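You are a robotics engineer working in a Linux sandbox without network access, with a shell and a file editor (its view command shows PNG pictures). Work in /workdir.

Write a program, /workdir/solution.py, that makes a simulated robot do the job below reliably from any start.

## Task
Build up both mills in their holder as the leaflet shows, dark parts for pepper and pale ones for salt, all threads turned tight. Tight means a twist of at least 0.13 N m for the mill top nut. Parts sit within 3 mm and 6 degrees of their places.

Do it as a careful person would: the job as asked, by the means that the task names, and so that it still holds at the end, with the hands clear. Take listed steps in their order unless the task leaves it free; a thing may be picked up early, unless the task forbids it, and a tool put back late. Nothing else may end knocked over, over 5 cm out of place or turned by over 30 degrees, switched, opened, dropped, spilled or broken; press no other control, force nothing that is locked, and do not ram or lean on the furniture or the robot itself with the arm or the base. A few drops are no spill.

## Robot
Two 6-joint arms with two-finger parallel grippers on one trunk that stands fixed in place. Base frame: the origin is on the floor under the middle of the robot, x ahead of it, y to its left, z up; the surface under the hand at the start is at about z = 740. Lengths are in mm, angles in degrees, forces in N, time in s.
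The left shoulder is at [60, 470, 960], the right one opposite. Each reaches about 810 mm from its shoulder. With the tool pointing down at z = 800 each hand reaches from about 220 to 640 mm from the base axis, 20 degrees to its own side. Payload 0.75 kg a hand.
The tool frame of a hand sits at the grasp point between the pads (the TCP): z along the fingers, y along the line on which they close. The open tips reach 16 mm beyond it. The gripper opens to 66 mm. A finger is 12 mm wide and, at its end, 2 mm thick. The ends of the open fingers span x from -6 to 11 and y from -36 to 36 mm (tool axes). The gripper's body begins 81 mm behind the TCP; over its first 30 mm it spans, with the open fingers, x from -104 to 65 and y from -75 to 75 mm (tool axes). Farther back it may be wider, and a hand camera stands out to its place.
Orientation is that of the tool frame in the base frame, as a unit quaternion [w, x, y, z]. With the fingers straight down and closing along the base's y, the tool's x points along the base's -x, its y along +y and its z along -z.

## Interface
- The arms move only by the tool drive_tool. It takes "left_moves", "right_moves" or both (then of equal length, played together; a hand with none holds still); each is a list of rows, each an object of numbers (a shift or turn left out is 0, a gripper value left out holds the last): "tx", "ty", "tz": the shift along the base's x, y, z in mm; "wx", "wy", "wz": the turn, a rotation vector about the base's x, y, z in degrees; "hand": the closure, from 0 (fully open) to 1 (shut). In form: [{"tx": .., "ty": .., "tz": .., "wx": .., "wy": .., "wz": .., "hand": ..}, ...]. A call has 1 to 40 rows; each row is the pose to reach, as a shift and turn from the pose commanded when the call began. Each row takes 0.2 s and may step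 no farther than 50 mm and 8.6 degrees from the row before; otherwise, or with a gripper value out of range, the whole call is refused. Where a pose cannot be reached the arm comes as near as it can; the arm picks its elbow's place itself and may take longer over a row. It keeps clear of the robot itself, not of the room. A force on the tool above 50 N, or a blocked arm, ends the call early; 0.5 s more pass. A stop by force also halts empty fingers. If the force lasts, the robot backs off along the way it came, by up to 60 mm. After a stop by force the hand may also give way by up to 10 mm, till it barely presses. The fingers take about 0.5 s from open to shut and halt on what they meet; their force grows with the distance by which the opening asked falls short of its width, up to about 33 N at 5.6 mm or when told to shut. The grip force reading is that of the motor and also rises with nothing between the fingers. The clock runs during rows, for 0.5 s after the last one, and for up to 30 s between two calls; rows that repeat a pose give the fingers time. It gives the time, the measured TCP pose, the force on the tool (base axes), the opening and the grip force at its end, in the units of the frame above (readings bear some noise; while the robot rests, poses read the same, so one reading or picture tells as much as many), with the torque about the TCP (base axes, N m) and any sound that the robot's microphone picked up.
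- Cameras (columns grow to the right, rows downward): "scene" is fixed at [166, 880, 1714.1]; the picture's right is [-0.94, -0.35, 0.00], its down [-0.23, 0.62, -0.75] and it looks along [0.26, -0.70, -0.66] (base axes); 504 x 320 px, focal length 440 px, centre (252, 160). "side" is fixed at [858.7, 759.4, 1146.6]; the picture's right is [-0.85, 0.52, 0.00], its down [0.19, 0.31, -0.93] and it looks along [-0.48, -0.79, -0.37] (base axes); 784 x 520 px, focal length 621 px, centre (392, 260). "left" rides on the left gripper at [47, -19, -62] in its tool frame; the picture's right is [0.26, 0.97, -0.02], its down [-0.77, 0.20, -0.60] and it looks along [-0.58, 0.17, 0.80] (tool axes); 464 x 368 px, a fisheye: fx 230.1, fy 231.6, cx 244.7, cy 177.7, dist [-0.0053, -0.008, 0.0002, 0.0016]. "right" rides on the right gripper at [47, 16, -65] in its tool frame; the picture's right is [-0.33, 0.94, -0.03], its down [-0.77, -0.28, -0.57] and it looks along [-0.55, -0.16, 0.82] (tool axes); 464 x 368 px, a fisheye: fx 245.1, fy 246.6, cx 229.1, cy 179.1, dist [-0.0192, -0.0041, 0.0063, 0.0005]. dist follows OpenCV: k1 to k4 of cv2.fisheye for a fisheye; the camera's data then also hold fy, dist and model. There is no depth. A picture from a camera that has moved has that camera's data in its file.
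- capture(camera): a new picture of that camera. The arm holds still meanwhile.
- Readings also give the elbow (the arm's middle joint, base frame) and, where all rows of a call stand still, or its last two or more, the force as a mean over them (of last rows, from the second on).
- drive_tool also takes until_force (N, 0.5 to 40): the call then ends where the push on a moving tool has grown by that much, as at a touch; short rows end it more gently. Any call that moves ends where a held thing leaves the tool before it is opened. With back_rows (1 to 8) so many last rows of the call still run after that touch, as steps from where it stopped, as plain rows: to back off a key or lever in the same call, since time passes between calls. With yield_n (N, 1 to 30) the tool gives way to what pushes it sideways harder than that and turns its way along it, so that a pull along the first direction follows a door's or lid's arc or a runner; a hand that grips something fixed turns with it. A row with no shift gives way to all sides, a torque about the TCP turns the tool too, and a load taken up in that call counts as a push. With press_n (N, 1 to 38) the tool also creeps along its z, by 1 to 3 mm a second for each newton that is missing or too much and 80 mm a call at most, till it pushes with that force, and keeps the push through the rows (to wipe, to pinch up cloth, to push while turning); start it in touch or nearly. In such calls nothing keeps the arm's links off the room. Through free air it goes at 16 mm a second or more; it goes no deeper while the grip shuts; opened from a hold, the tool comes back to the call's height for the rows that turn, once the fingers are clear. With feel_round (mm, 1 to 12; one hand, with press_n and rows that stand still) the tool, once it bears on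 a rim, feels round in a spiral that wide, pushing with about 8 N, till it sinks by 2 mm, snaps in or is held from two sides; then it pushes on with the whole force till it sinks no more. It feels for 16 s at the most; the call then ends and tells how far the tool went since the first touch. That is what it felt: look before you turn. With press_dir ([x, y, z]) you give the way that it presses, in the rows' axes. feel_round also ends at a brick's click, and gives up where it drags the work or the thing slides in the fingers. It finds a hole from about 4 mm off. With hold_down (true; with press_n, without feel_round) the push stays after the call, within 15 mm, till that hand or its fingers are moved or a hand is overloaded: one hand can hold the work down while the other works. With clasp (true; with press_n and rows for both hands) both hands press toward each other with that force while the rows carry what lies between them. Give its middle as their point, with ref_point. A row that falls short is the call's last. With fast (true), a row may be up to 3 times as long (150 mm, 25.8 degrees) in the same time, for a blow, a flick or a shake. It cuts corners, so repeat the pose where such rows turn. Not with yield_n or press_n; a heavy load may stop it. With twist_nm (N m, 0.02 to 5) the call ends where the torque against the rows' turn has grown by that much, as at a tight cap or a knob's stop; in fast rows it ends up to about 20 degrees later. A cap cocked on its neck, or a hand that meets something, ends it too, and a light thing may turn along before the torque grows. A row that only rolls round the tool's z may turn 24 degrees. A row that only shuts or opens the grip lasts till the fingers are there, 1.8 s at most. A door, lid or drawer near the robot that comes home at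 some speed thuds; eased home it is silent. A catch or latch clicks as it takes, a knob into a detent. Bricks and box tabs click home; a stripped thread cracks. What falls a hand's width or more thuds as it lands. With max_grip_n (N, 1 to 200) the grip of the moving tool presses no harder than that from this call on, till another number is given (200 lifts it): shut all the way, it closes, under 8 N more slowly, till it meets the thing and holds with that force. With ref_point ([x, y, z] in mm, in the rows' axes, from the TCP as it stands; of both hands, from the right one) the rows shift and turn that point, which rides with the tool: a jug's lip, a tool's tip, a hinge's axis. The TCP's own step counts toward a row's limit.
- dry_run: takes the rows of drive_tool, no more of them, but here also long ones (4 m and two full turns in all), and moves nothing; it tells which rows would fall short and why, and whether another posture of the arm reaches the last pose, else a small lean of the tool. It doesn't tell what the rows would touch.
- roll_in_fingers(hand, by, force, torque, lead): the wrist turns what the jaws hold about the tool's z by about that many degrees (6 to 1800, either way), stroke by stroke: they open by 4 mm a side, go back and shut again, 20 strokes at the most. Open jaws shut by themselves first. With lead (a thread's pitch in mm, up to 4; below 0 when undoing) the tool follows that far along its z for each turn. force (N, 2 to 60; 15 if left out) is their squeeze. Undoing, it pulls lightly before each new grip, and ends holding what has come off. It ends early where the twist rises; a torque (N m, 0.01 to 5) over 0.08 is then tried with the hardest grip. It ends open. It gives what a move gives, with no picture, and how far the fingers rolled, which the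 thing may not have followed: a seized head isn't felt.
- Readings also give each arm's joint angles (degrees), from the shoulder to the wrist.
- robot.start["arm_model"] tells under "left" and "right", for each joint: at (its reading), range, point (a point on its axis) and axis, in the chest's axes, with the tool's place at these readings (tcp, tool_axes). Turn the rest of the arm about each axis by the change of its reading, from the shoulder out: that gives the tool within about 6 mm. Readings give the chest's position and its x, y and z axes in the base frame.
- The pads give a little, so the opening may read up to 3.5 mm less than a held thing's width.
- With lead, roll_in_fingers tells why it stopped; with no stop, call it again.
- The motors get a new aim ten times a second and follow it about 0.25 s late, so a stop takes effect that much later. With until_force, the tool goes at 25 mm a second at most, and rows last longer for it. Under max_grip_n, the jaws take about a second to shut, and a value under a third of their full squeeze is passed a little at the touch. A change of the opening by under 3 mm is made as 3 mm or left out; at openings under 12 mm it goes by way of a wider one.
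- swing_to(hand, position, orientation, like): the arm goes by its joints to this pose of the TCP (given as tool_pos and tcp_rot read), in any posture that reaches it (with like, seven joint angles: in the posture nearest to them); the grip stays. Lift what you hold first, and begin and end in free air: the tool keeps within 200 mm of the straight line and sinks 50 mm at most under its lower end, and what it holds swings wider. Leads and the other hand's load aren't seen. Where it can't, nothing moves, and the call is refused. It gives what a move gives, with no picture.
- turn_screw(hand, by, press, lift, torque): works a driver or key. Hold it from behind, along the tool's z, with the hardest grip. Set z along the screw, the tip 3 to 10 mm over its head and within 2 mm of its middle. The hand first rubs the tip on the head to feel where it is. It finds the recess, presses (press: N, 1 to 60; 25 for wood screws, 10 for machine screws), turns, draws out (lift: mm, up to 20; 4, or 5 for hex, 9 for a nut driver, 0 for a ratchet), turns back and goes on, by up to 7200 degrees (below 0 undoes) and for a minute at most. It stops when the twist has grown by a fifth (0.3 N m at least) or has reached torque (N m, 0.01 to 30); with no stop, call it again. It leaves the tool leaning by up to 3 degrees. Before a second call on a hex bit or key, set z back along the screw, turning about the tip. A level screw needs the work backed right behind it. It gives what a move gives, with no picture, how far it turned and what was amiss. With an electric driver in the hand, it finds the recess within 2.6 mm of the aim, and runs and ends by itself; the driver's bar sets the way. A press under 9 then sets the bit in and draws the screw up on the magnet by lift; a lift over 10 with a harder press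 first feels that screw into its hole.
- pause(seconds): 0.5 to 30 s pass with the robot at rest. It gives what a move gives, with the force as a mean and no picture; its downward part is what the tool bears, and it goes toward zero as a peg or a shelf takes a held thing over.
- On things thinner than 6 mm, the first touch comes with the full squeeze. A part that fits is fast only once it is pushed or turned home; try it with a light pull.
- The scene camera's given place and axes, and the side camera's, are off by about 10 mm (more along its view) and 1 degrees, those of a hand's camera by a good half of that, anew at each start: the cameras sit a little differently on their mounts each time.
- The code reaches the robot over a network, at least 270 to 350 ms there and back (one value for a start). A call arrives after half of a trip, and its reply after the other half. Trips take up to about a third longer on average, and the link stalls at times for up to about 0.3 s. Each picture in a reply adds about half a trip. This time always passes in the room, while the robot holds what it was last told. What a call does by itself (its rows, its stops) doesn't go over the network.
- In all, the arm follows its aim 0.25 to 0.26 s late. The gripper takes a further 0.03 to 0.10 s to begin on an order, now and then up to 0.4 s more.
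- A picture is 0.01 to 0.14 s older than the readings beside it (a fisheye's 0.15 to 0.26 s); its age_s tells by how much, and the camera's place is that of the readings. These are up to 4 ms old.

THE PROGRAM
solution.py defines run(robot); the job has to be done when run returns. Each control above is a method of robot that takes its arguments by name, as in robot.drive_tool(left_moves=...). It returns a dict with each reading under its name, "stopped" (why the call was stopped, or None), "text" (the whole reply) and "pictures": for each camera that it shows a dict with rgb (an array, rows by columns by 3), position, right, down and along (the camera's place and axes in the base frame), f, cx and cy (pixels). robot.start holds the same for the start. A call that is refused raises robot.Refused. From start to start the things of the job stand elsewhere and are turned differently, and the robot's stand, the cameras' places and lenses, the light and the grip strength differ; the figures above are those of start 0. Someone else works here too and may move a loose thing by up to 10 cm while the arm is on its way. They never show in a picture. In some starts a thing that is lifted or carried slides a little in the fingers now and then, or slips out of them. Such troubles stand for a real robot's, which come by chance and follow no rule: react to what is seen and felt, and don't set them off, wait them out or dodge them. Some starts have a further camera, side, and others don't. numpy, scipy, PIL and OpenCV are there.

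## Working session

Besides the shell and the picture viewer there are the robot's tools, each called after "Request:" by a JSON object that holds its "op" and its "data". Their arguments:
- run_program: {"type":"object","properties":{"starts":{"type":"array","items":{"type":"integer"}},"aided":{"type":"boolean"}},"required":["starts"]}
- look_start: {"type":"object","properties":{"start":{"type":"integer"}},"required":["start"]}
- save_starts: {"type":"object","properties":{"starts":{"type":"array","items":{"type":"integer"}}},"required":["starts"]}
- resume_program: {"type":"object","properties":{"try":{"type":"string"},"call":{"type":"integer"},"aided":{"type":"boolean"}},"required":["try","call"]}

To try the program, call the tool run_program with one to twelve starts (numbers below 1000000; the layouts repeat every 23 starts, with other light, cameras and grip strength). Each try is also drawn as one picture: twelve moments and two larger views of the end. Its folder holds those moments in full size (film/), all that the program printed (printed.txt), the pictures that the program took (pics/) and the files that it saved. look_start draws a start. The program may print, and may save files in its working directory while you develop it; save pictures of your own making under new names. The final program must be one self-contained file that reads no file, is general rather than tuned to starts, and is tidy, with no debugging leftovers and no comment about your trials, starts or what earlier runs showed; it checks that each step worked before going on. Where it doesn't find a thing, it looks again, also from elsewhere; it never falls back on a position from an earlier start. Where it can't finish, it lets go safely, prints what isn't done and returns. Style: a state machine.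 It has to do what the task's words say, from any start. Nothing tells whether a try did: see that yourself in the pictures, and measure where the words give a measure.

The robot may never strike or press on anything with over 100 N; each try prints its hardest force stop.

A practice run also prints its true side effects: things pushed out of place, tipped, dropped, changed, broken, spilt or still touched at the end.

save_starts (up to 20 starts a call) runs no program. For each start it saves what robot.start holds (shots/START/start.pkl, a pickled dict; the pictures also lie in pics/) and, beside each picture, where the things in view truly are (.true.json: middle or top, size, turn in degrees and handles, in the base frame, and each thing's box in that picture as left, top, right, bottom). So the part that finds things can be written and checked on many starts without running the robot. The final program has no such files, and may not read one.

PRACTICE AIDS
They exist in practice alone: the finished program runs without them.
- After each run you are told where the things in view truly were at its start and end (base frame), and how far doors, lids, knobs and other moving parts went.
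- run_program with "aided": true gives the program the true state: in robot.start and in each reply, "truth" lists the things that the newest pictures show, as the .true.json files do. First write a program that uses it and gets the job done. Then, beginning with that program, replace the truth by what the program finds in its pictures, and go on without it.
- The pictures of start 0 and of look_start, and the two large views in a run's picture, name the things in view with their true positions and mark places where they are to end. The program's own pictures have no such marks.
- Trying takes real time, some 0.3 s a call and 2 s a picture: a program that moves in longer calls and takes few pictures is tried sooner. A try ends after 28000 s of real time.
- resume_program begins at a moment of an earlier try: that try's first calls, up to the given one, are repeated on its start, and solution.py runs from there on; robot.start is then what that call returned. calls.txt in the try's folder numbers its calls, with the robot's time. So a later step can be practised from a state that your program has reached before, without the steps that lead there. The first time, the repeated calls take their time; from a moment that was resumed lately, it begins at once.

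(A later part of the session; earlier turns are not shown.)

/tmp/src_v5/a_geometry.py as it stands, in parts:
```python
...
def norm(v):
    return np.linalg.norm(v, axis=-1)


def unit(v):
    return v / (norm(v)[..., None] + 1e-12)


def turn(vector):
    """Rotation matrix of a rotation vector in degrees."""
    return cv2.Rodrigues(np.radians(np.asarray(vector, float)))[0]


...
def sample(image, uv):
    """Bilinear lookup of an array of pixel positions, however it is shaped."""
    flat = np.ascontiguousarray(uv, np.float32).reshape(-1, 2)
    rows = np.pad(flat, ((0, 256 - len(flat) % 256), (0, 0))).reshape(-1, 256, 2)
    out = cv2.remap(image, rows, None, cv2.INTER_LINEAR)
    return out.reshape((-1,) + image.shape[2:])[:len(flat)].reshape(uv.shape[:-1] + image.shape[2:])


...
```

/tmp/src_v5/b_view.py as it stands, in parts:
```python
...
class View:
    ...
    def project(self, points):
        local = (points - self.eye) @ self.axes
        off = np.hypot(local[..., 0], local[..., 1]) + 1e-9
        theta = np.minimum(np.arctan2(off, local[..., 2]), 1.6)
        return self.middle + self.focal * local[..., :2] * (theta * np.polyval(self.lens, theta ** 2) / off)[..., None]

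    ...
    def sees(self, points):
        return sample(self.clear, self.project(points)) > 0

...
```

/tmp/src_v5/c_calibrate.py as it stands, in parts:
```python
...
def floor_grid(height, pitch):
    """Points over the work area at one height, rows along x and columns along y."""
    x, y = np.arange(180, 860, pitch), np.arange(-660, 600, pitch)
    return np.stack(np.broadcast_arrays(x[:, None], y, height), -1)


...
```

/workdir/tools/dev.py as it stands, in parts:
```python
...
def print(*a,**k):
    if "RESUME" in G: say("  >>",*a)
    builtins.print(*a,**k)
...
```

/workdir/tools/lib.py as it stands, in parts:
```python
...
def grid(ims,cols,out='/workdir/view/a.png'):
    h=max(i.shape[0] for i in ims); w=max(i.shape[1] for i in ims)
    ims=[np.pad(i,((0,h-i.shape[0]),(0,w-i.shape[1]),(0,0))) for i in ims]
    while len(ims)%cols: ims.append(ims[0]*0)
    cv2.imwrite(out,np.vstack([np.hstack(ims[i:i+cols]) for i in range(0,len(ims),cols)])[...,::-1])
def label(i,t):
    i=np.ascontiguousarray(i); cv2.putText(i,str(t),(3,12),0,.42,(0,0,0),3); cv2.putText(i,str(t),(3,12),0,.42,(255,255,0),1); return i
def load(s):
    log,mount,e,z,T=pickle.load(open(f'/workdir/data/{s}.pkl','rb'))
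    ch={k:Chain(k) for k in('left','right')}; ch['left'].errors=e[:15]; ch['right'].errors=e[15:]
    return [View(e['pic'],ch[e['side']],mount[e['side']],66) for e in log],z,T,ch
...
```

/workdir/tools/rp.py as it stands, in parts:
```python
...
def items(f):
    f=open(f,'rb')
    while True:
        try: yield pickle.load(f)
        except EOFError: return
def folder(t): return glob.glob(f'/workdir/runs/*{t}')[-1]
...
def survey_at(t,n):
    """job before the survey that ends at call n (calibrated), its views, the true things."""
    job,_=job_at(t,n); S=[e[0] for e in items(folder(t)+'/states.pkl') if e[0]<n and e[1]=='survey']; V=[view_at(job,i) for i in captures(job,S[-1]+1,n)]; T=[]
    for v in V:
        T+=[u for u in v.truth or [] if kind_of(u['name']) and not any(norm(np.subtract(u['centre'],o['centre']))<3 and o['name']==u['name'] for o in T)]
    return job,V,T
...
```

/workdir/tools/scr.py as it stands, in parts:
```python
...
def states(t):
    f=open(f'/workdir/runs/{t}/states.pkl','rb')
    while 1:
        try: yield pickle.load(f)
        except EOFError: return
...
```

```bash
cd /workdir; sed -n 216,595p src/h_job.py; cat src/i_run.py
```

```text
        """The part on a free piece of the table in easy reach: upright, or else lying. A nut may change sides."""
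        taken = np.r_[self.boards, self.room([part]).points]
        lean = 30 if part.kind in SQUAT else 9
        swings = sorted(self.random.uniform(-110, 110, 4), key=abs)
        crossing = part.kind == "nut" and part.tilt < 40 and self.visits["put_aside"]
        for near in [self.anchor(self.mill), part] if crossing else [part]:
            shoulder = min((arm.chain.shoulder for arm in self.arms), key=lambda at: norm(at - near.middle))
            spots = self.random.uniform([270, 130, self.table], [480, 480, self.table], (200, 3)) * np.sign(shoulder)
            free = np.minimum([norm(taken - spot).min() for spot in spots], 60)
            spot = spots[np.argmax(free - abs(norm(spots - shoulder) - 480) / 5 - abs(spots - part.middle)[:, 1] / 6)]
            for tilt, swing in [(0, 0), (lean, 180), (lean, 0), *((90, swing) for swing in swings), (part.tilt, 0)]:
                axes = turn(tilt * heading(bearing(spot - shoulder) - 90 + swing))
                for spare in (0, 10) if tilt else (0,):
                    yield Thing(part.kind, spot + (part.scale * part.shape.depth(axes[:, 2]) + spare) * Z, axes, part.scale)

    def tow(self):
        """Spread the fingertips in one cup and slide the empty holder to where both hands reach it from above."""
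        nuts = [part for part in self.loose if part.kind == "nut"]
        room = self.room(self.built())
        arm, poses = hold_in_cup(room, self.arms, tow_tracks(room, self.arms, self.holder, self.boards, nuts, self.random))
        self.use(arm)
        point, axes = poses[0]
        point = point + self.measure_holder([self.look_from(point - 45 * axes[:, 2], axes, TOWING_GAP)])
        self.origin = self.origin or self.holder
        arm.straight(point + 18 * Z, axes)
        self.release = TOWING_GAP - 8
        arm.advance(TIPS, point + axes @ TIPS, -Z, (12, 7, 3, 0))
        arm.fingers(60, 8)
        if not TOWING_GAP < arm.gap < 55:
            raise Trouble("the fingers aren't in the cup")
        self.drag(poses)
        return self.choose

    def fetch(self):
        """Slide a holder that has strayed back to where the building began."""
        self.origin = self.origin or self.workplace
        self.slide_to(self.workplace)
        return self.choose

    def put_back(self):
        """Slide the holder back to its old place."""
        if norm(self.origin.middle - self.holder.middle) < 35 and angle(self.origin.axes[:, 0], self.holder.axes[:, 0]) < 22:
            self.origin = None
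        if not self.origin or self.visits["put_back"] > 7:
            return self.finish
        self.slide_to(self.origin)
        return self.put_back

    def slide_to(self, goal):
        """Slide the holder toward the goal by one of its cups, if may be by the one that has the farther to go."""
        holder, farthest = self.holder, max(goal.middle[0], self.holder.middle[0]) + 50
        track = slide(holder, (goal.middle - holder.middle) * [1, 1, 0], turn_vector(goal.axes @ holder.axes.T)[2])
        arm, poses, pinch = hold_round_cup(self.room(self.built(), farthest), self.room((), farthest), self.arms, track)
        self.use(arm)
        point, axes = poses[0]
        self.measure_holder([self.look_from(point - 50 * axes[:, 2], axes, 66)])
        self.release = 66
        if not arm.advance(CUP_PINCH, self.holder.world(pinch), axes[:, 2], (38, 28, 20, 13, 8, 4, 1.5, 0), 5):
            raise Trouble("the fingers don't get round the cup")
        arm.fingers(0)
        if arm.gap < 55:
            raise Trouble("the cup isn't in the fingers")
        self.drag(poses)

    def drag(self, poses):
        """Take the gripped holder through these tool poses, let go of it and see from above where it has got to."""
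        arm = self.arm
        point, axes = arm.pose
        holder = self.holder.moved(-point @ axes, axes.T)
        try:
            arm.haul(poses)
        except Trouble as trouble:
            print(f"the holder slides hard: {trouble}")
        arm.follow([arm.q], step=15)
        holder, pivot = holder.moved(*arm.pose), arm.where(12 * Z)
        holder.middle[2], holder.axes = self.holder.middle[2], turn(bearing(holder.axes[:, 0]) * Z)
        self.take_holder(holder)
        self.let_go()
        axes = attitude(bearing(holder.middle - arm.chain.shoulder), 0)
        self.measure_holder([self.look_from(holder.middle + axes @ [50, side, -210], axes, 66) for side in (-50, 50)], pivot)

    def measure_holder(self, views, pivot=None):
        """See where the holder is, which may have swung about a pivot; returns how far off it was."""
        old = self.holder
        guesses = [old] if pivot is None else [old.moved(pivot - turn(a * Z) @ pivot, turn(a * Z)) for a in range(-60, 61, 10)]
        holder = best_fit(guesses, views, (6, 6, 1), 0, spin=4, blurs=COARSE, others=self.fitted())
        if holder.margin < 0.15:
            raise Trouble("the holder isn't where it should be")
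        self.take_holder(holder)
        return holder.middle - old.middle

    def pick(self):
        """Look at the part from close by and grip it; if it turns out to lie another way, plan anew."""
        arm, grip, (point, axes) = self.arm, self.grip, self.pose
        self.use(arm)
        room = self.room(farthest=self.part.middle[0])
        aside = max((point - 70 * axes[:, 2] + side * axes[:, 1] for side in (35, -35, 0)),
                    key=lambda place: min(0.6, room.ease(arm.chain, [(place, axes)], grip.open)))
        views = [self.look_from(place, axes, grip.open) for place in (aside, point - 35 * axes[:, 2])]
        shifts = range(-8, 9, 4) if self.part.kind == "spring" else [0]  # one coil passes for the next
        part = best_fit([self.part.moved(up * self.part.axis, np.eye(3)) for up in shifts], views, (3, 3, 2), 4, blurs=COARSE)
        ways = [np.eye(3)] + ways_to_lie(part.kind) if part.margin < 0.7 * TYPICAL[part.kind] else []
        guesses = [Thing(part.kind, part.middle, way, part.scale) for way in ways + [part.axes @ turn(180 * X)]]
        other = best_fit(guesses, views, 3, 8, blurs=COARSE)
        turned = 10 < angle(other.axis, part.axis) < (150 if part.kind == "spring" else 181)
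        needed = max(part.margin + 0.05 + (other.tilt - part.tilt) / 3000, 0.6 * TYPICAL[part.kind])
        if turned and other.margin > needed and self.visits["pick"] < 8:
            self.part.middle, self.part.axes = other.middle, other.axes
            return self.choose
        self.decoys.append((part.kind, self.part.middle))
        margin = cone_margin(part, views) if part.kind == "shaft" and part.tilt > 40 else part.margin
        if margin < 0.5 * TYPICAL[part.kind] or part.floor < self.table - 9 or part.kind == "spring" and glitter(part, views) < 0.2:
            raise Trouble(f"the {part.kind} isn't where it was")
        pinch, self.release = grip.part.at(grip.height), grip.open
        arm.advance(pinch, part.at(grip.height), axes[:, 2], (24, 14, 7, 3, 0), 5)
        arm.fingers(0)
        self.release = max(grip.width, arm.gap) + 9
        self.check_grip()
        self.decoys.pop()
        self.loose.remove(self.part)
        lean = arm.pose[1].T @ axes @ grip.part.axis * [1, 0, 1]
        point, axes = arm.pose
        swing = turn_onto(grip.part.axis, lean)
        self.gripped = grip.part.moved((part.at(grip.height) - point) @ axes * [1, 0, 1] - swing @ pinch, swing)
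        self.visits["aim"] = 0
        return self.lift

    def lift(self):
        """Lift the part off the table, or off a shaft that it won't go down, and see how it sits."""
        seat, entry = self.seat(self.mill)
        point, axes = self.arm.pose
        below = seat.middle + (entry + 12) * Z - self.arm.where(self.gripped.middle)
        rise = below[2] if norm(below[:2]) < 25 else min(35, self.table + 160 - point[2])
        self.arm.straight(point + max(rise, 0) * Z, axes, 12)
        self.measure_held([self.arm.look()])
        if rise > 20 and self.grip.part.moved(*self.arm.pose).floor < self.table + 20:
            return self.lift
        return self.put_aside if self.spot or self.visits["aim"] > 2 else self.aim

    def way_to_put(self, seat, entry):
        """The part's axes and its drop in the best way to put it down, from where the arm now is."""
        arm, grip = self.arm, self.grip

        def merit(way):
            q = arm.chain.solve(*grip.tool(seat.middle, way[1]))
            travel = 3 * arm.chain.sign * q[5] if seat.kind == "nut" and not self.spot else abs(q - arm.q).max()
            return way[0] + min(q[2], 75) / 150 - travel / 600

        way = max(ways_to_put(self.room(), arm.chain, grip, seat, entry), key=merit, default=None)
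        if way is None:
            raise Trouble(f"the {seat.kind} can't be put down as it is held")
        return way[1:]

    def let_go(self):
        """Free the fingers and draw them back."""
        gap, self.release, self.gripped = self.release, None, None
        self.arm.fingers(gap)
        point, axes = self.arm.pose
        self.arm.straight(point + 45 * unit(Z - 2 * axes[:, 2]), axes, 12)

    def put_aside(self):
        """Set the part down on a free spot: out of the way, or to be gripped anew."""
        arm, grip, room, self.checks = self.arm, self.grip, self.room(), 0
        for spot in filter(None, [self.spot, *self.free_spots(grip.part.moved(*arm.pose))]):
            if any(ways_to_put(room, arm.chain, grip, spot, 20)):
                break
        axes, _ = self.way_to_put(spot, 20)
        self.go(arm, arm.chain.solve(*grip.tool(spot.middle + 25 * Z, axes)), held=grip.part)
        self.measure_held([arm.look()])
        arm.straight(*grip.tool(spot.middle + 12 * Z, axes))
        arm.advance(grip.part.middle, spot.middle, -Z, (6, 2, -1, -3))
        self.loose.append(grip.part.moved(*arm.pose))
        self.let_go()
        return self.choose if spot.tilt < 10 else self.start

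    def aim(self):
        """Bring the part over its mill, and measure both from two sides."""
        arm, grip = self.arm, self.grip
        seat, entry = self.seat(self.mill)
        if norm(grip.part.at(grip.height) - 12 * Z) > 15 or not any(ways_to_put(self.room(), arm.chain, grip, seat, entry)):
            return self.put_aside
        self.axes, self.drop = self.way_to_put(seat, entry)
        point, axes = grip.tool(seat.middle + (entry + 12) * Z, self.axes)
        sight, target = arm.view.past(grip.part).from_tool(), seat.at(0) + np.outer(entry - np.arange(0, 30, 3), Z)
        views = []
        for side in (-1, 1):
            places = [point + ahead * np.cross(axes[:, 1], Z) + side * (seat.shape.radius + aside) * axes[:, 1]
                      for aside in (16, 30, 45) for ahead in (np.clip(20 - grip.pitch, 0, 35), 0, -25)]
            place = max(places, key=lambda place: min(0.6, sight.sees((target - place) @ axes).mean()))
            views.append(self.look_from(place, axes, held=grip.part))
        self.measure_held(views)
        views = [view.past(grip.part) for view in views]
        if not self.measure_mill(views) and seat.kind == "shaft":
            raise Trouble("the holder isn't where it was")
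        if seat.kind != "shaft":
            self.measure_rod(views)
        self.checks, self.strokes, self.tight = 2, 1, False
        return self.lower if seat.kind == "shaft" else self.thread

    def measure_mill(self, views, shift=(2.5, 2.5, 1)):
        """See where the mill stands; tells whether it showed."""
        stack, anchor = self.stacks[self.mill], self.anchor(self.mill)
        seen = fit(copy.copy(anchor), views, shift, 0, blurs=COARSE, others=[t for t in stack if t is not anchor])
        if seen.margin > 0.22:
            stack[:] = [thing.moved(seen.middle - anchor.middle, np.eye(3)) for thing in stack]
        return seen.margin > 0.22

    def measure_rod(self, views):
        shaft, *parts = self.stacks[self.mill][1:]
        shaft.buried = max([8] + [SEATS[part.kind] + part.shape.height for part in parts])
        shaft = fit(copy.copy(shaft), views, (2, 2, 0.7), 1, blurs=COARSE, pivot=0)
        if shaft.margin < 0.08:
            raise Trouble("the shaft isn't where it was")
        self.tip = shaft.at(shaft.shape.height)

    def thread(self):
        """Pass the part over the tip of its shaft; where it lands on the tip, try again a little beside."""
        arm, grip = self.arm, self.grip
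        seat, _ = self.seat(self.mill)
        point, axes = grip.tool(self.tip + seat.middle - seat.at(0) + 13 * Z, self.axes)
        self.go(arm, arm.chain.within_reach(point, axes, 604), held=grip.part)
        for ahead, aside in ((0, 0), (-1.5, 0), (1.5, 0), (0, 1.5), (0, -1.5)):
            tip = self.tip + ahead * np.cross(axes[:, 1], Z) + aside * axes[:, 1]
            if seat.kind == "nut":
                held, self.gripped = self.gripped, None  # lifting a nut that has caught would lift the mill
                arm.advance(grip.part.at(0), tip, -Z, range(10, -7, -2))
                arm.bear(PRESS)
                arm.roll(360)
                self.part = grip.part.moved(*arm.pose)
                if (tip - self.part.at(0))[2] < 10 and self.nut_has_caught():
                    return self.regrip
                self.gripped = held
                arm.roll(-360)
            else:
                arm.advance(grip.part.at(0), tip, -Z, range(10, -9, -2))
                if (tip - arm.where(grip.part.at(0)))[2] > 4.3:
                    return self.lower
            arm.straight(point, axes)
        return self.lift

    def nut_has_caught(self):
        """Whether the shaft holds the nut back when the arm sways gently, or else the mill's head goes along."""
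        arm, nut, head = self.arm, self.grip.part, self.anchor(self.mill)
        arm.advance(nut.middle, arm.where(nut.middle) + 1.5 * Z, Z, (1, 0))
        eased, seen = arm.command, []
        for sway in (-0.5, 0.5):
            arm.drive([eased + sway * BASE] * 2)
            view, place = arm.look().past(nut), arm.where(nut.middle)
            along = head.moved((place - head.middle) * [0.8, 0.8, 0], np.eye(3))
            seen.append((place, best_fit([head, along], [view], (2, 2, 0), 0, blurs=COARSE[1:]).middle))
        arm.drive([eased] * 2)
        swayed, followed = np.diff(seen, axis=0)[0, :, :2]
        return norm(swayed) < 4 or followed @ swayed > 0.35 * swayed @ swayed

    def lower(self):
        """Bring the part down to its seat and let go of it."""
        arm, grip = self.arm, self.grip
        seat, entry = self.seat(self.mill)
        if seat.kind == "shaft":
            self.go(arm, arm.chain.solve(*grip.tool(seat.middle + (entry + 10) * Z, self.axes)), held=grip.part)
        pause = max(self.drop + 5, {"shaft": 16, "ring": 16, "body": 24}.get(seat.kind, 12))
        stops = np.arange(pause, (arm.where(grip.part.at(0)) - seat.at(0))[2] - 2, 15)[::-1]
        if not arm.advance(grip.part.at(0), seat.at(0), -Z, stops, 7):
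            return self.lift
        if seat.kind in ("shaft", "ring", "body"):
            view = arm.look()
            self.measure_held([view])
            self.measure_mill([view.past(grip.part)], (1, 1, 0.2) if seat.kind == "shaft" else (2, 2, 0.5))
            seat, _ = self.seat(self.mill)
            if not arm.advance(grip.part.at(0), seat.at(0), -Z, pause - np.array([2.5, 4.5, 6.5]), 5):
                return self.lift
        arm.feel_in(grip.part.at(0), seat.at(0) + self.drop * Z)
        self.check_grip()
        if (arm.where(grip.part.at(0)) - seat.at(0))[2] > self.drop + 3:
            return self.lift
        self.let_go()
        return self.check

    def inspect(self, seat):
        """Two close views of a place on a mill, from the side."""
        arm, room = self.arm, self.room()
        azimuth = bearing(seat.middle - arm.chain.shoulder)
        ways = [attitude(azimuth + askance, pitch) for pitch in (25, 35, 12, 0) for askance in (0, 30, -30, 60, -60)]
        place = seat.at(max(PINCHES[seat.kind][0]))
        pairs = [[(place + axes @ [0, side, -55], axes) for side in (-15, 15)] for axes in ways]
        return [self.look_from(*pose, 62) for pose in max(pairs, key=lambda poses: min(0.6, room.ease(arm.chain, poses, 62)))]

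    def check(self):
        """See that the part sits where it should; one that sits askew is loose again."""
        stack, self.checks = self.stacks[self.mill], self.checks - 1
        seat, _ = self.seat(self.mill)
        views = self.inspect(seat)
        stack.append(seat)
        self.measure_mill(views)
        seat = stack.pop()
        seat.buried = {"shaft": 7, "ring": 3, "body": 10}.get(seat.kind, -np.inf)
        home = fit(copy.copy(seat), views, (1, 1, 0.4), 1, blurs=COARSE[2:], others=stack, pivot=0)
        askew = fit(seat.moved(4 * Z, np.eye(3)), views, 4, 6, blurs=COARSE, others=stack, pivot=0)
        off = askew.middle[2] - home.middle[2] > 3.5 or askew.tilt > 7 and seat.kind != "spring"
        part = askew if off and askew.margin > max(0.2, home.margin + 0.05) else home
        if (coils(part, views) if part.kind == "spring" else part.margin) < 0.15:
            raise Trouble(f"the {part.kind} isn't on its mill")
        if part.kind == "nut" and not self.tight:
            self.part, self.checks = part, 2
            self.go(self.arm, self.arm.chain.within_reach(*self.grip.tool(part.middle + 22 * Z, self.axes), 604))
            return self.regrip
        self.checks = 0
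        if part is askew and not self.tight:
            part.shade = self.part.shade
            self.loose.append(part)
            return self.choose
        stack.append(home)
        self.visits.clear()
        if self.tight:
            self.measure_holder(views, home.middle)
        return self.choose

    def regrip(self):
        """Open the fingers, turn them back, see where the nut has got to and take it again."""
        arm, self.release = self.arm, self.grip.width + 14
        arm.bear(EASE)
        arm.fingers(self.release)
        self.strokes += 1
        if self.strokes > 16:
            raise Trouble("the nut doesn't get tight")
        arm.roll(-360)
        self.part = fit(Thing("nut", self.part.middle, np.eye(3), self.part.scale), [arm.look()], (3, 3, 1.5), 0, blurs=COARSE)
        if self.part.margin < 0.15:
            raise Trouble("the nut isn't where it was")
        pinch = self.part.at(self.grip.height)
        arm.advance(NUT_PINCH, pinch, -Z, np.r_[np.arange(0, (arm.where(NUT_PINCH) - pinch)[2], 10)[:0:-1], 1, 0.5, 0])
        arm.fingers(0)
        if arm.gap < self.grip.width - 5:
            raise Trouble("the nut isn't in the fingers")
        arm.bear(PRESS)
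        return self.screw if self.strokes <= BRISK else self.tighten

    def screw(self):
        """Run the nut down by one stroke of the wrist."""
        if self.arm.roll(360, twist_nm=0.15) and self.arm.twist < 0.13:
            return self.regrip
        self.strokes = BRISK
        self.let_go()
        return self.check

    def tighten(self):
        """Turn on step by step till the wrist reads the full twist, or keeps reading enough as the holder turns along."""
        arm, twists, creeping = self.arm, [0] * 3, 0
        while creeping < 24 and arm.chain.sign * arm.command[5] < 167:
            firm = np.mean(twists[-2:]) > 0.1 or twists[-1] > 0.13
            creeping += firm
            arm.roll(2.5 if firm else 9)
            twists.append(arm.twist)
            if np.mean(twists[-2:]) > TIGHT or sum(twist > ENOUGH for twist in twists[-12:]) > 6:
                print(f"{self.mill} nut: tight, the wrist read {max(twists):.2f} N m")
                self.tight = True
                arm.follow([arm.q])
                self.let_go()
                return self.check
        return self.regrip

    def recover(self):
        """Get the hand free, without dropping what it carries, to see anew how things stand."""
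        if self.gripped and self.holds() and self.visits["recover"] < PATIENCE + 3:
            self.spot = next(self.free_spots(self.part))
            return self.lift
        if self.release:
            self.let_go()
        if self.visits["recover"] > PATIENCE:
            return self.finish
        return self.check if self.checks == 2 else self.start

    def finish(self):
        """Say how far the job has got, and take the hands away."""
        for mill, stack in self.stacks.items():
            left = ", ".join(STEPS[len(stack[1:]):])
            print(f"{mill} mill:", f"not done, still to be fitted: {left}" if left else "built up and tight")
        if self.origin:
            print(f"not done: the holder is still {norm(self.holder.middle - self.origin.middle):.0f} mm from its old place")
        self.park()


def run(robot):
    job = Job(robot)
    state = job.start
    while state:
        state = job.step(state)
```

```bash
cd /workdir/tools; cat py; cat t_find.py; ls /workdir /workdir/tools; ls /workdir/runs 2>/dev/null | tail -30
```

```text
#!/bin/bash
# runs a script from stdin with the replay tools loaded; a stale picture is removed first
rm -f /workdir/view/a.png; cd /workdir/tools; (echo "from rp import *"; cat) | OMP_NUM_THREADS=1 OPENBLAS_NUM_THREADS=1 python3 - "$@"
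from lib import *
for s in map(int,sys.argv[1:]):
    V,z,T,ch=load(s); TT,k=truths(s,V,z,T); t0=time.time()
    E=EdgeVolume(V,z); H=find_holder(E,V,None,[]); h=[t for t in TT if t[0]=='holder'][0]
    F=find_parts(E,V,[(kk,m if kk in SHADED else None) for kk in STEPS for m in MILLS],[H],[],[]); o=[]
    for th in F:
        t=min(TT,key=lambda t:norm(t[2]-th.middle)); d=th.middle-t[2]
        if t[0]!=th.kind or norm(d)>2.5 or (th.shade and th.shade not in t[1]) or abs(th.tilt-t[3])>6 or th.sure<.45 or t[3]>40: o.append(f'\n      {th.kind} {th.shade} {th.sure:.2f} {d.round(1)} tilt {th.tilt:.0f}/{t[3]} axis {bearing(th.axis):.0f} {t[1]} {t[4]}')
    print(s,len(F),'H',(H.world(14.3*Z)-h[2]).round(1),round(wrap(bearing(H.axes[:,0])-h[4]),1),round(H.scale-k,3),round(H.margin,2),'t',round(time.time()-t0),*o); del E
    pickle.dump([(t.kind,t.middle,t.axes,t.scale,t.shade) for t in [H]+F],open(f'/workdir/data/found{s}.pkl','wb'))
import resource; print("peak MB",resource.getrusage(0).ru_maxrss//1000)
/workdir:
data
pics
runs
shots
solution.py
src
start0
tools
view

/workdir/tools:
build.sh
cal2.py
cal3.py
common.py
design.py
dev.py
devstate.py
ed.py
err2.py
errmodel.py
exp_base.py
exp_run.py
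fake.py
fakerun.py
geo.py
hl.py
klt.py
lg
lib.py
log.sh
mk.py
mont.py
nuts.py
pl2.py
plot.py
prep.py
prof.py
prof2.py
py
rp.py
scr.py
sfm.py
stats.py
t_adv.py
t_find.py
t_plan.py
t_spring.py
tags.py
031_start7
031_start8
031_start9
032_start10
032_start13
032_start17
032_start23
032_start7
032_start8
032_start9
033_start23
034_start23
035_start11
035_start12
035_start14
035_start17
035_start23
035_start5
035_start6
035_start9
036_start17
037_start17
038_start10
038_start11
038_start13
038_start16
038_start18
038_start19
038_start7
038_start8
```

```bash
cd /workdir/tools; cat rp.py lib.py | head -150; ls ../runs | tr '\n' ' '; ls ../data; python3 -c "
import json
for t in json.load(open('/workdir/shots/18/pics/000_scene.true.json'))['things'] if isinstance(json.load(open('/workdir/shots/18/pics/000_scene.true.json')),dict) else json.load(open('/workdir/shots/18/pics/000_scene.true.json')): print(t)
" | cut -c1-220
```

```text
# replay of recorded tries, and a kinematic stand-in for the robot
from lib import *
import lib
exec(open('/workdir/tools/dev.py').read(),lib.__dict__); from lib import *
def items(f):
    f=open(f,'rb')
    while True:
        try: yield pickle.load(f)
        except EOFError: return
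def folder(t): return glob.glob(f'/workdir/runs/*{t}')[-1]
def decode(r):
    if r.get('pictures'): r={**r,'pictures':{k:{**p,'rgb':cv2.imdecode(p['rgb'],1)} for k,p in r['pictures'].items()}}
    return r
START=decode(next(items(folder('021_start5')+'/calls.pkl'))[3])
class Replay:
    class Refused(Exception): pass
    def __init__(s,t,n=0,upto=1e9):
        s.C={c[0]:c for c in items(folder(t)+'/calls.pkl')}; s.n=n; s.start=decode(s.C[min(s.C)][3]); s.upto=upto; s.st=None; s.pic={}
    def __getattr__(s,name):
        def call(**kw):
            s.n+=1
            if s.n in s.C and s.n<=s.upto and s.C[s.n][1]==name: return decode(s.C[s.n][3])
            s.upto=0; job=s.job; r={'stopped':'torque grew' if 'twist_nm' in kw and job.strokes>1 else None,'text':''}
            for a in job.arms:
                p,A=a.chain.forward(a.q); gap=a.gap
                if a.side+'_moves' in kw:
                    p,A=a.chain.forward(a.command); rows=kw[a.side+'_moves']; m=rows[-1]; v=np.array([[x[k] for k in('tx','ty','tz','wx','wy','wz')] for x in rows])
                    assert norm(np.diff(np.r_[v[:1]*0,v],axis=0)[:,:3]).max()<50
                    c=a.chain.inverse(p+v[-1,:3],turn(v[-1,3:])@A); p,A=a.chain.forward(np.clip(a.q,c+a.lag(c)[1],c+a.lag(c)[0]))
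                    if 'hand' in m: gap=(job.grip.width-.7 if job.release!=66 else 47) if m['hand']==1 else 44 if m['hand']==0 and not v.any() else 66-66*m['hand']
                if kw.get('hand')==a.side: p,A=a.chain.forward(a.command)
                x,y,z,w=Rotation.from_matrix(A).as_quat(); r.update({a.side+'_moment':[0,0,.3],a.side+'_tool_pos':p,a.side+'_tcp_rot':[w,x,y,z],a.side+'_finger_gap':gap})
                if kw.get('camera')==a.side:
                    pic=START['pictures'][a.side]; B=A@a.mount[1]
                    r['pictures']={a.side:{**pic,'position':p+A@a.mount[0],'right':B[:,0],'down':B[:,1],'along':B[:,2]}}
            return r
        return call
def job_at(t,n,k=0):
    """The job as it was at the last state change up to call n."""
    S=[e for e in items(folder(t)+'/states.pkl') if e[0]<=n]; m,name,b=[e for e in S if e[0]==S[-1][0]][k]; R=Replay(t,m); job=R.job=refresh(loads(b,R),START); return job,getattr(job,name)
def view_at(job,n):
    C=job.robot.C; side=C[n][2]['camera']; a=[a for a in job.arms if a.side==side][0]
    gap=next(C[i][3][side+'_finger_gap'] for i in range(n,-1,-1) if side+'_finger_gap' in C[i][3])
    v=View(decode(C[n][3])['pictures'][side],a.chain,a.mount,gap); v.truth=C[n][3].get('truth'); v.n=n; return v
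def captures(job,a,b): return [n for n,c in job.robot.C.items() if a<=n<=b and c[1]=='capture']
def moves(t):
    """(n, side, commands of the rows, q before, q after) of all drive calls."""
    S={e[0]:e[2] for e in items(folder(t)+'/states.pkl')}; out=[]; cmd={}; q={}
    for n,name,kw,r in items(folder(t)+'/calls.pkl'):
        for side in('left','right'):
            ch=Chain(side)
            if side+'_tool_pos' not in r: continue
            q1=ch.inverse(*read_pose(r,side))
            if name=='swing_to' and kw['hand']==side: cmd[side]=np.delete(kw['like'],2)
            if side+'_moves' in kw:
                p,A=ch.forward(cmd[side]); cs=np.array([cmd[side]]+[ch.inverse(p+[m['tx'],m['ty'],m['tz']],turn([m['wx'],m['wy'],m['wz']])@A) for m in kw[side+'_moves']]); cmd[side]=cs[-1]; out.append((n,side,cs,q[side],q1))
            q[side]=q1
        if n in S: cmd={a.side:a.command for a in loads(S[n],None).arms}
    return out
def survey_at(t,n):
    """job before the survey that ends at call n (calibrated), its views, the true things."""
    job,_=job_at(t,n); S=[e[0] for e in items(folder(t)+'/states.pkl') if e[0]<n and e[1]=='survey']; V=[view_at(job,i) for i in captures(job,S[-1]+1,n)]; T=[]
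    for v in V:
        T+=[u for u in v.truth or [] if kind_of(u['name']) and not any(norm(np.subtract(u['centre'],o['centre']))<3 and o['name']==u['name'] for o in T)]
    return job,V,T
if __name__=='__main__':
    job,state=job_at(sys.argv[1],int(sys.argv[2])); real=lib.fit
    if len(sys.argv)>3: job.robot.upto=int(sys.argv[3])
    if len(sys.argv)>4: exec(sys.argv[4])
    def fake(th,views,*a,**k):
        if job.robot.upto: return real(th,views,*a,**k)
        real(copy.copy(th),views,*a,**k); th.margin=.5; return th
    lib.fit=fake; o=[]
    try:
        while state and len(o)<150: o.append(state.__name__); state=job.step(state) if hasattr(job,'step') else state()
    finally: print(*o,job.robot.n)
# loads the program's source parts into this namespace
import glob,pickle,sys,os,time,json
for _f in sorted(glob.glob('/workdir/src/*.py')): exec(compile(open(_f).read(),_f,'exec'))
np.set_printoptions(precision=2,suppress=True,linewidth=200)
def grid(ims,cols,out='/workdir/view/a.png'):
    h=max(i.shape[0] for i in ims); w=max(i.shape[1] for i in ims)
    ims=[np.pad(i,((0,h-i.shape[0]),(0,w-i.shape[1]),(0,0))) for i in ims]
    while len(ims)%cols: ims.append(ims[0]*0)
    cv2.imwrite(out,np.vstack([np.hstack(ims[i:i+cols]) for i in range(0,len(ims),cols)])[...,::-1])
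def label(i,t):
    i=np.ascontiguousarray(i); cv2.putText(i,str(t),(3,12),0,.42,(0,0,0),3); cv2.putText(i,str(t),(3,12),0,.42,(255,255,0),1); return i
def load(s):
    log,mount,e,z,T=pickle.load(open(f'/workdir/data/{s}.pkl','rb'))
    ch={k:Chain(k) for k in('left','right')}; ch['left'].errors=e[:15]; ch['right'].errors=e[15:]
    return [View(e['pic'],ch[e['side']],mount[e['side']],66) for e in log],z,T,ch
def have(): return sorted(int(os.path.basename(f)[:-4]) for f in glob.glob('/workdir/data/[0-9]*.pkl'))
def crop(v,th,size=300,r=None,draw=True,others=(),at=None,flip=True):
    c=v.project(th.middle if at is None else at)
    if r is None: r=1.25*np.hypot(th.shape.radius,th.shape.height/2)*240/norm(v.eye-th.middle)
    k=size/(2*r); g=np.stack(np.meshgrid(np.arange(size),np.arange(size)),-1)/k+c-r
    im=cv2.remap(v.rgb,g.astype(np.float32),None,cv2.INTER_CUBIC)
    for t in ([th] if draw is True else draw or []):
        for u in (t.edges(v,max(1,7/k),others)[1]-c+r)*k: cv2.circle(im,tuple((u*16).astype(int)),12,(0,255,0),-1,cv2.LINE_AA,4)
    return np.ascontiguousarray(im[::-1,::-1]) if flip else im
def kind_of(n): return next((k for k in('guide','shaft','spring','ring','body','head','nut','holder') if k in n),None)
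def truths(s,V,z,T):
    """True things in the calibrated frame (gauge from rings, guides and heads)."""
    f=f'/workdir/data/true{s}.pkl'
    k=[u for u in T if 'holder' in u['name']][0]['size'][0]/200
    if not os.path.exists(f):
        A=[];b=[]
        for t in T:
            if kind_of(t['name']) in('ring','guide','head') and t.get('tilt',0)<3:
                th=Thing(kind_of(t['name']),t['centre'],np.eye(3),k); fit(th,[v for v in V if v.sees(th.middle) and norm(v.eye-th.middle)<420],10,0,blurs=(8,5,3,2,1,.6)); d=th.middle-t['centre']; x,y,_=t['centre']
                if th.margin>.22: A+=[[1,0,0,-y,x],[0,1,0,x,y],[0,0,1,0,0]]; b+=list(d)
        from scipy.optimize import least_squares
        pickle.dump(least_squares(lambda g:np.array(A)@g-b,np.zeros(5),loss='soft_l1',x_scale='jac').x,open(f,'wb'))
    g=pickle.load(open(f,'rb')); out=[]
    for t in T:
        x,y,_=t['centre']; c=t['centre']+np.array([[1,0,0,-y,x],[0,1,0,x,y],[0,0,1,0,0]])@g
        if kind_of(t['name']) and not any(norm(c-o[2])<4 for o in out): out.append((kind_of(t['name']),t['name'],c,t.get('tilt',0),t['yaw']))
    return out,k
def rz_map(pairs,rs,zs,hexa=False,px=3):
    """Mean edge strength of level rings (r, z over the base) for (thing, views) pairs."""
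    tot=np.zeros((len(zs),len(rs))); cnt=tot+1e-6
    if hexa: c=heading(np.arange(30,360,60)); ring,tan=along_lines(c,np.roll(c,1,0),.13)
    else: ring=heading(np.arange(0,360,7.5)); tan=np.cross(Z,ring)
    for th,views in pairs:
        for v in views:
            L=ring*rs[:,None,None]+Z*(zs-th.shape.height/2)[:,None,None,None]; P=th.world(L); uv=v.project(P); n=unit(v.project(P+.1*tan@th.axes.T)-uv)[...,::-1]*[1,-1]
            a,b=v.edge_strength(uv,n); s=np.maximum(a-1.5*b,0); w=v.sees(P); a1=v.edge_strength(uv+n,n)[0]; a2=v.edge_strength(uv-n,n)[0]
            tot+=(w*s/(s+4)*np.clip((a-np.maximum(a1,a2))/(a+1)*5,0,1)).sum(-1); cnt+=w.sum(-1)
    m=np.float32(tot/cnt); pk=np.argwhere((m==cv2.dilate(m,np.ones((9,9))))&(m>.35*m.max())); pk=sorted(pk,key=lambda p:-m[tuple(p)])[:8]
    print([(round(float(rs[j]),1),round(float(zs[i]),1),round(float(m[i,j]),2)) for i,j in pk])
    im=cv2.resize(cv2.applyColorMap(np.uint8(m/m.max()*255),cv2.COLORMAP_INFERNO)[...,::-1].copy(),None,fx=px,fy=px,interpolation=0)
    sec=(th.shape.section+[0,th.shape.height/2]-[rs[0],zs[0]])/(rs[1]-rs[0])*px+px/2
    cv2.polylines(im,[sec.astype(np.int32)],True,(0,255,0)); return im[::-1]
def closeups():
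    V,z,T,ch=load(5); mount={v.chain.side:v.mount for v in V}; W={}
    for e in pickle.load(open('/workdir/runs/013_start5/log.pkl','rb')): W.setdefault((e['tag'],e['side']),[]).append(View(e['pic'],ch[e['side']],mount[e['side']],66))
    return V,W,z
002_start1 004_start0 005_start2 005_start5 006_start5 007_start5 008_start5 009_start5 010_start5 011_start5 012_start0 012_start1 012_start10 012_start13 012_start16 012_start17 012_start19 012_start2 012_start3 012_start5 012_start7 012_start8 013_start5 014_start5 015_start5 016_start5 017_start5 018_start5 019_start5 020_start5 021_start5 022_start5 023_start5 024_start5 025_start5 026_start5 027_start5 028_start5 029_start5 030_start0 030_start1 030_start2 030_start3 031_start10 031_start13 031_start16 031_start17 031_start19 031_start23 031_start27 031_start38 031_start6 031_start7 031_start8 031_start9 032_start10 032_start13 032_start17 032_start23 032_start7 032_start8 032_start9 033_start23 034_start23 035_start11 035_start12 035_start14 035_start17 035_start23 035_start5 035_start6 035_start9 036_start17 037_start17 038_start10 038_start11 038_start13 038_start16 038_start18 038_start19 038_start7 038_start8 0.pkl
1.pkl
10.pkl
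13.pkl
16.pkl
17.pkl
19.pkl
2.pkl
3.pkl
5.pkl
7.pkl
8.pkl
found0.pkl
found1.pkl
found10.pkl
found13.pkl
found16.pkl
found17.pkl
found19.pkl
found2.pkl
found3.pkl
found5.pkl
found7.pkl
found8.pkl
layout0.json
layout1.json
layout10.json
layout11.json
layout12.json
layout13.json
layout14.json
layout16.json
layout17.json
layout18.json
layout19.json
layout2.json
layout20.json
layout21.json
layout22.json
layout23.json
layout24.json
layout25.json
layout26.json
layout27.json
layout28.json
layout3.json
layout38.json
layout5.json
layout6.json
layout7.json
layout8.json
layout9.json
true0.pkl
true1.pkl
true10.pkl
true13.pkl
true16.pkl
true17.pkl
true19.pkl
true2.pkl
true3.pkl
true5.pkl
true7.pkl
true8.pkl
{'name': 'mill holder', 'centre': [557.0, -3.0, 745.0], 'size': [207.0, 98.0, 30.0], 'yaw': -95.0, 'tilt': 0, 'foot_top_z': [730.0, 760.0], 'box': [189, 140, 241, 197]}
{'name': 'pepper grinder shaft', 'centre': [613.0, -179.0, 816.0], 'size': [25.0, 25.0, 156.0], 'yaw': -76.0, 'tilt': 0, 'foot_top_z': [738.0, 894.0], 'box': [170, 93, 182, 136]}
{'name': 'pepper grinder ring', 'centre': [466.0, 240.0, 746.0], 'size': [34.0, 34.0, 16.0], 'yaw': 15.0, 'tilt': 0, 'foot_top_z': [738.0, 754.0], 'box': [275, 208, 289, 224]}
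{'name': 'mill spring', 'centre': [611.0, 389.0, 744.0], 'size': [12.0, 12.0, 28.0], 'yaw': 121.0, 'tilt': 0, 'foot_top_z': [730.0, 758.0], 'box': [250, 285, 256, 297]}
{'name': 'pepper mill body', 'centre': [491.0, -356.0, 790.0], 'size': [49.0, 49.0, 103.0], 'yaw': 99.0, 'tilt': 0, 'foot_top_z': [738.0, 842.0], 'box': [188, 71, 206, 104]}
{'name': 'shaft guide', 'centre': [487.0, 422.0, 739.0], 'size': [37.0, 37.0, 17.0], 'yaw': 84.0, 'tilt': 0, 'foot_top_z': [730.0, 747.0], 'box': [304, 276, 323, 294]}
{'name': 'pepper mill head', 'centre': [612.0, -310.0, 756.0], 'size': [49.0, 49.0, 35.0], 'yaw': 90.0, 'tilt': 0, 'foot_top_z': [738.0, 774.0], 'box': [160, 104, 176, 119]}
{'name': 'salt grinder shaft', 'centre': [585.0, 177.0, 816.0], 'size': [25.0, 25.0, 156.0], 'yaw': -173.0, 'tilt': 0, 'foot_top_z': [738.0, 894.0], 'box': [222, 167, 232, 215]}
{'name': 'salt grinder ring', 'centre': [563.0, -252.0, 746.0], 'size': [34.0, 34.0, 16.0], 'yaw': -25.0, 'tilt': 0, 'foot_top_z': [738.0, 754.0], 'box': [181, 114, 193, 124]}
{'name': 'mill spring', 'centre': [507.0, -131.0, 744.0], 'size': [12.0, 12.0, 28.0], 'yaw': -170.0, 'tilt': 0, 'foot_top_z': [730.0, 758.0], 'box': [213, 131, 218, 140]}
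{'name': 'salt mill body', 'centre': [504.0, 170.0, 790.0], 'size': [49.0, 49.0, 103.0], 'yaw': 17.0, 'tilt': 0, 'foot_top_z': [738.0, 842.0], 'box': [246, 167, 267, 210]}
{'name': 'shaft guide', 'centre': [464.0, -271.0, 747.0], 'size': [37.0, 37.0, 17.0], 'yaw': -104.0, 'tilt': 0, 'foot_top_z': [738.0, 755.0], 'box': [208, 105, 219, 114]}
{'name': 'salt mill head', 'centre': [494.0, 356.0, 756.0], 'size': [49.0, 49.0, 35.0], 'yaw': 50.0, 'tilt': 0, 'foot_top_z': [738.0, 774.0], 'box': [284, 243, 307, 269]}
{'name': 'mill top nut', 'centre': [436.0, 186.0, 747.0], 'size': [25.0, 25.0, 18.0], 'yaw': -140.0, 'tilt': 0, 'foot_top_z': [738.0, 756.0], 'box': [278, 192, 288, 201]}
{'name': 'mill top nut', 'centre': [648.0, -370.0, 741.0], 'size': [25.0, 25.0, 18.0], 'yaw': 54.0, 'tilt': 14, 'foot_top_z': [728.0, 754.0], 'box': [150, 104, 158, 111]}
{'name': 'parts board', 'centre': [515.0, 253.0, 741.0], 'size': [227.0, 231.0, 22.0], 'yaw': -96.0, 'tilt': 0, 'foot_top_z': [730.0, 752.0], 'box': [208, 186, 331, 284]}
```

```bash
cd /workdir/tools; ./py <<'E'
for f in sorted(glob.glob('/workdir/runs/03[0-8]*')):
    try: S=[(e[0],e[1]) for e in items(f+'/states.pkl')]
    except Exception as e: print(f,e); continue
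    print(os.path.basename(f),[b[0] for a,b in zip(S,S[1:]) if a[1]=='survey'],end='; ')
ims=[]
def mosaic(V,table,pitch=2):
    P=floor_grid(table+6,pitch); tot=0; W=1e-6
    for v in V:
        w=v.sees(P)*np.clip(-unit(P-v.eye)[...,2]-.6,0,1)**4
        tot=tot+w[...,None]*sample(v.rgb,v.project(P)); W=W+w
    return np.uint8(tot/W[...,None])
for t in ('038_start16','038_start19','038_start8','035_start12'):
    S=[(e[0],e[1]) for e in items(folder(t)+'/states.pkl')]; n=[b[0] for a,b in zip(S,S[1:]) if a[1]=='survey'][0]
    job,V,T=survey_at(t,n); ims.append(label(mosaic(V,job.table)[::-1,::-1].copy(),t))
grid(ims,2)
E
```

```text
030_start0 [66, 328, 440, 506]; 030_start1 [66]; 030_start2 [66]; 030_start3 [66, 297]; 031_start10 []; 031_start13 []; 031_start16 []; 031_start17 []; 031_start19 []; 031_start23 []; 031_start27 []; 031_start38 []; 031_start6 [66, 664, 744, 927, 1120, 1197, 1263]; 031_start7 []; 031_start8 []; 031_start9 [66, 293, 359, 425]; 032_start10 [66, 496]; 032_start13 [66, 500, 1049, 1115]; 032_start17 [66, 145, 222]; 032_start23 [66, 813]; 032_start7 [66, 149, 1013, 1079]; 032_start8 [66, 512, 716, 1095, 1161, 1227]; 032_start9 [66, 465]; 033_start23 []; 034_start23 []; 035_start11 [66]; 035_start12 [66]; 035_start14 [66, 151]; 035_start17 [66, 278, 427, 737, 1432]; 035_start23 [66, 543, 721]; 035_start5 [66]; 035_start6 [66, 486]; 035_start9 [66]; 036_start17 [1483, 1549]; 037_start17 []; 038_start10 [66, 392, 465, 636, 702, 768]; 038_start11 [66]; 038_start13 [66, 246, 584, 1235]; 038_start16 [66, 379, 755, 1082, 1148, 1227]; 038_start18 [66, 196, 358, 1044, 1110, 1186]; 038_start19 [66, 309, 375, 441]; 038_start7 [66, 159, 1264]; 038_start8 [66, 532, 736, 1199, 1265, 1365]; 
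```

View /workdir/view/a.png

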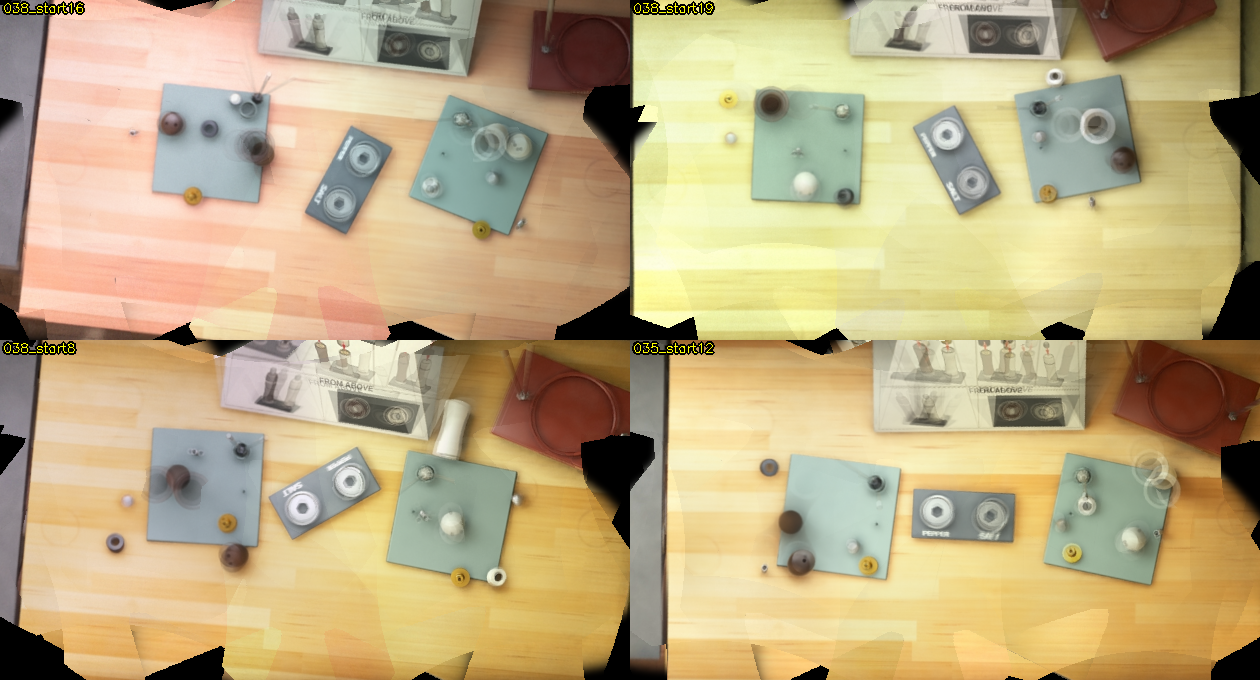

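```bash
cd /workdir/tools; ./py <<'E'
for s in [0,1,2,3,27,5,6,7,8,9,10,11,12,13,14,38,16,17,18,19,20,21,22]:
    T=json.load(open(f'/workdir/data/layout{s}.json'))
    k=[u for u in T if 'holder' in u['name']][0]['size'][0]/200
    o=[]
    for b in [u for u in T if 'board' in u['name']]:
        sh=min([u for u in T if 'grinder shaft' in u['name']],key=lambda u:norm(np.subtract(u['centre'],b['centre'])))
        o.append(f"{b['centre'][:2]} {np.round(np.array(b['size'])/k,1)} yaw {b['yaw']} sock {(np.subtract(sh['centre'],b['centre'])@turn((b['yaw']+90)*Z)/k).round(1)[:2]}")
    print(s,round(k,3),' | '.join(o))
print(set(u['name'] for u in T)); print([u for u in T if 'leaf' in u['name']])
E
```

```text
0 0.98 [564.0, 173.0] [218.4 223.5  20.4] yaw -97.0 sock [ 74. -67.]
1 1.005 [491.0, 202.0] [218.9 223.9  20.9] yaw -72.0 sock [ 74.5 -67.1]
2 1.04 [529.0, 217.0] [219.2 224.   21.2] yaw -81.0 sock [ 75.  -67.4]
3 1.025 [507.0, 169.0] [219.5 224.4  21.5] yaw -92.0 sock [ 75.5 -65.7]
27 1.0 [529.0, 161.0] [219. 224.  21.] yaw -102.0 sock [ 74.3 -66. ]
5 1.045 [542.0, 208.0] [219.1 223.9  21.1] yaw -88.0 sock [ 74.3 -65.8]
6 1.01 [516.0, 276.0] [218.8 223.8  20.8] yaw -93.0 sock [ 74.9 -66.5]
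7 0.995 [567.0, -271.0] [219.1 223.1  21.1] yaw -74.0 sock [74.5 66.5]
8 1.02 [506.0, -301.0] [218.6 223.5  20.6] yaw -101.0 sock [73.8 67.3]
9 0.995 [507.0, 228.0] [219.1 224.1  21.1] yaw -77.0 sock [ 75.3 -66.9]
10 0.975 [511.0, 217.0] [218.5 223.6  20.5] yaw -97.0 sock [ 74.3 -66.3]
11 1.01 [579.0, 65.0] [218.8 223.8  20.8] yaw -105.0 sock [ 75.1 -66. ]
12 1.01 [508.0, 181.0] [219.8 223.8  20.8] yaw -98.0 sock [ 75.2 -65.4]
13 1.03 [596.0, -334.0] [218.4 223.3  21.4] yaw -101.0 sock [74.  66.8]
14 1.005 [545.0, 193.0] [218.9 223.9  20.9] yaw -86.0 sock [ 74.1 -67. ]
38 1.01 [518.0, -272.0] [219.8 223.8  20.8] yaw -77.0 sock [74.4 67.2]
16 0.98 [532.0, -360.0] [219.4 223.5  21.4] yaw -112.0 sock [74.  67.3]
17 1.04 [532.0, -400.0] [218.3 223.1  21.2] yaw -100.0 sock [74.1 66.8]
18 1.035 [515.0, 253.0] [219.3 223.2  21.3] yaw -96.0 sock [ 74.9 -66. ]
19 0.99 [580.0, -294.0] [219.2 223.2  21.2] yaw -79.0 sock [74.5 65.8]
20 0.985 [560.0, -268.0] [218.3 223.4  21.3] yaw -103.0 sock [73.1 66.9]
21 1.035 [530.0, -399.0] [219.3 224.2  21.3] yaw -97.0 sock [74.7 65.6]
22 1.01 [614.0, -342.0] [218.8 223.8  20.8] yaw -93.0 sock [74.9 65.4]
{'pepper grinder shaft', 'mill spring', 'mill top nut', 'shaft guide', 'pepper mill head', 'mill holder', 'pepper mill body', 'parts board', 'salt mill head', 'pepper grinder ring', 'salt grinder shaft', 'salt mill body', 'salt grinder ring'}
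[]
```

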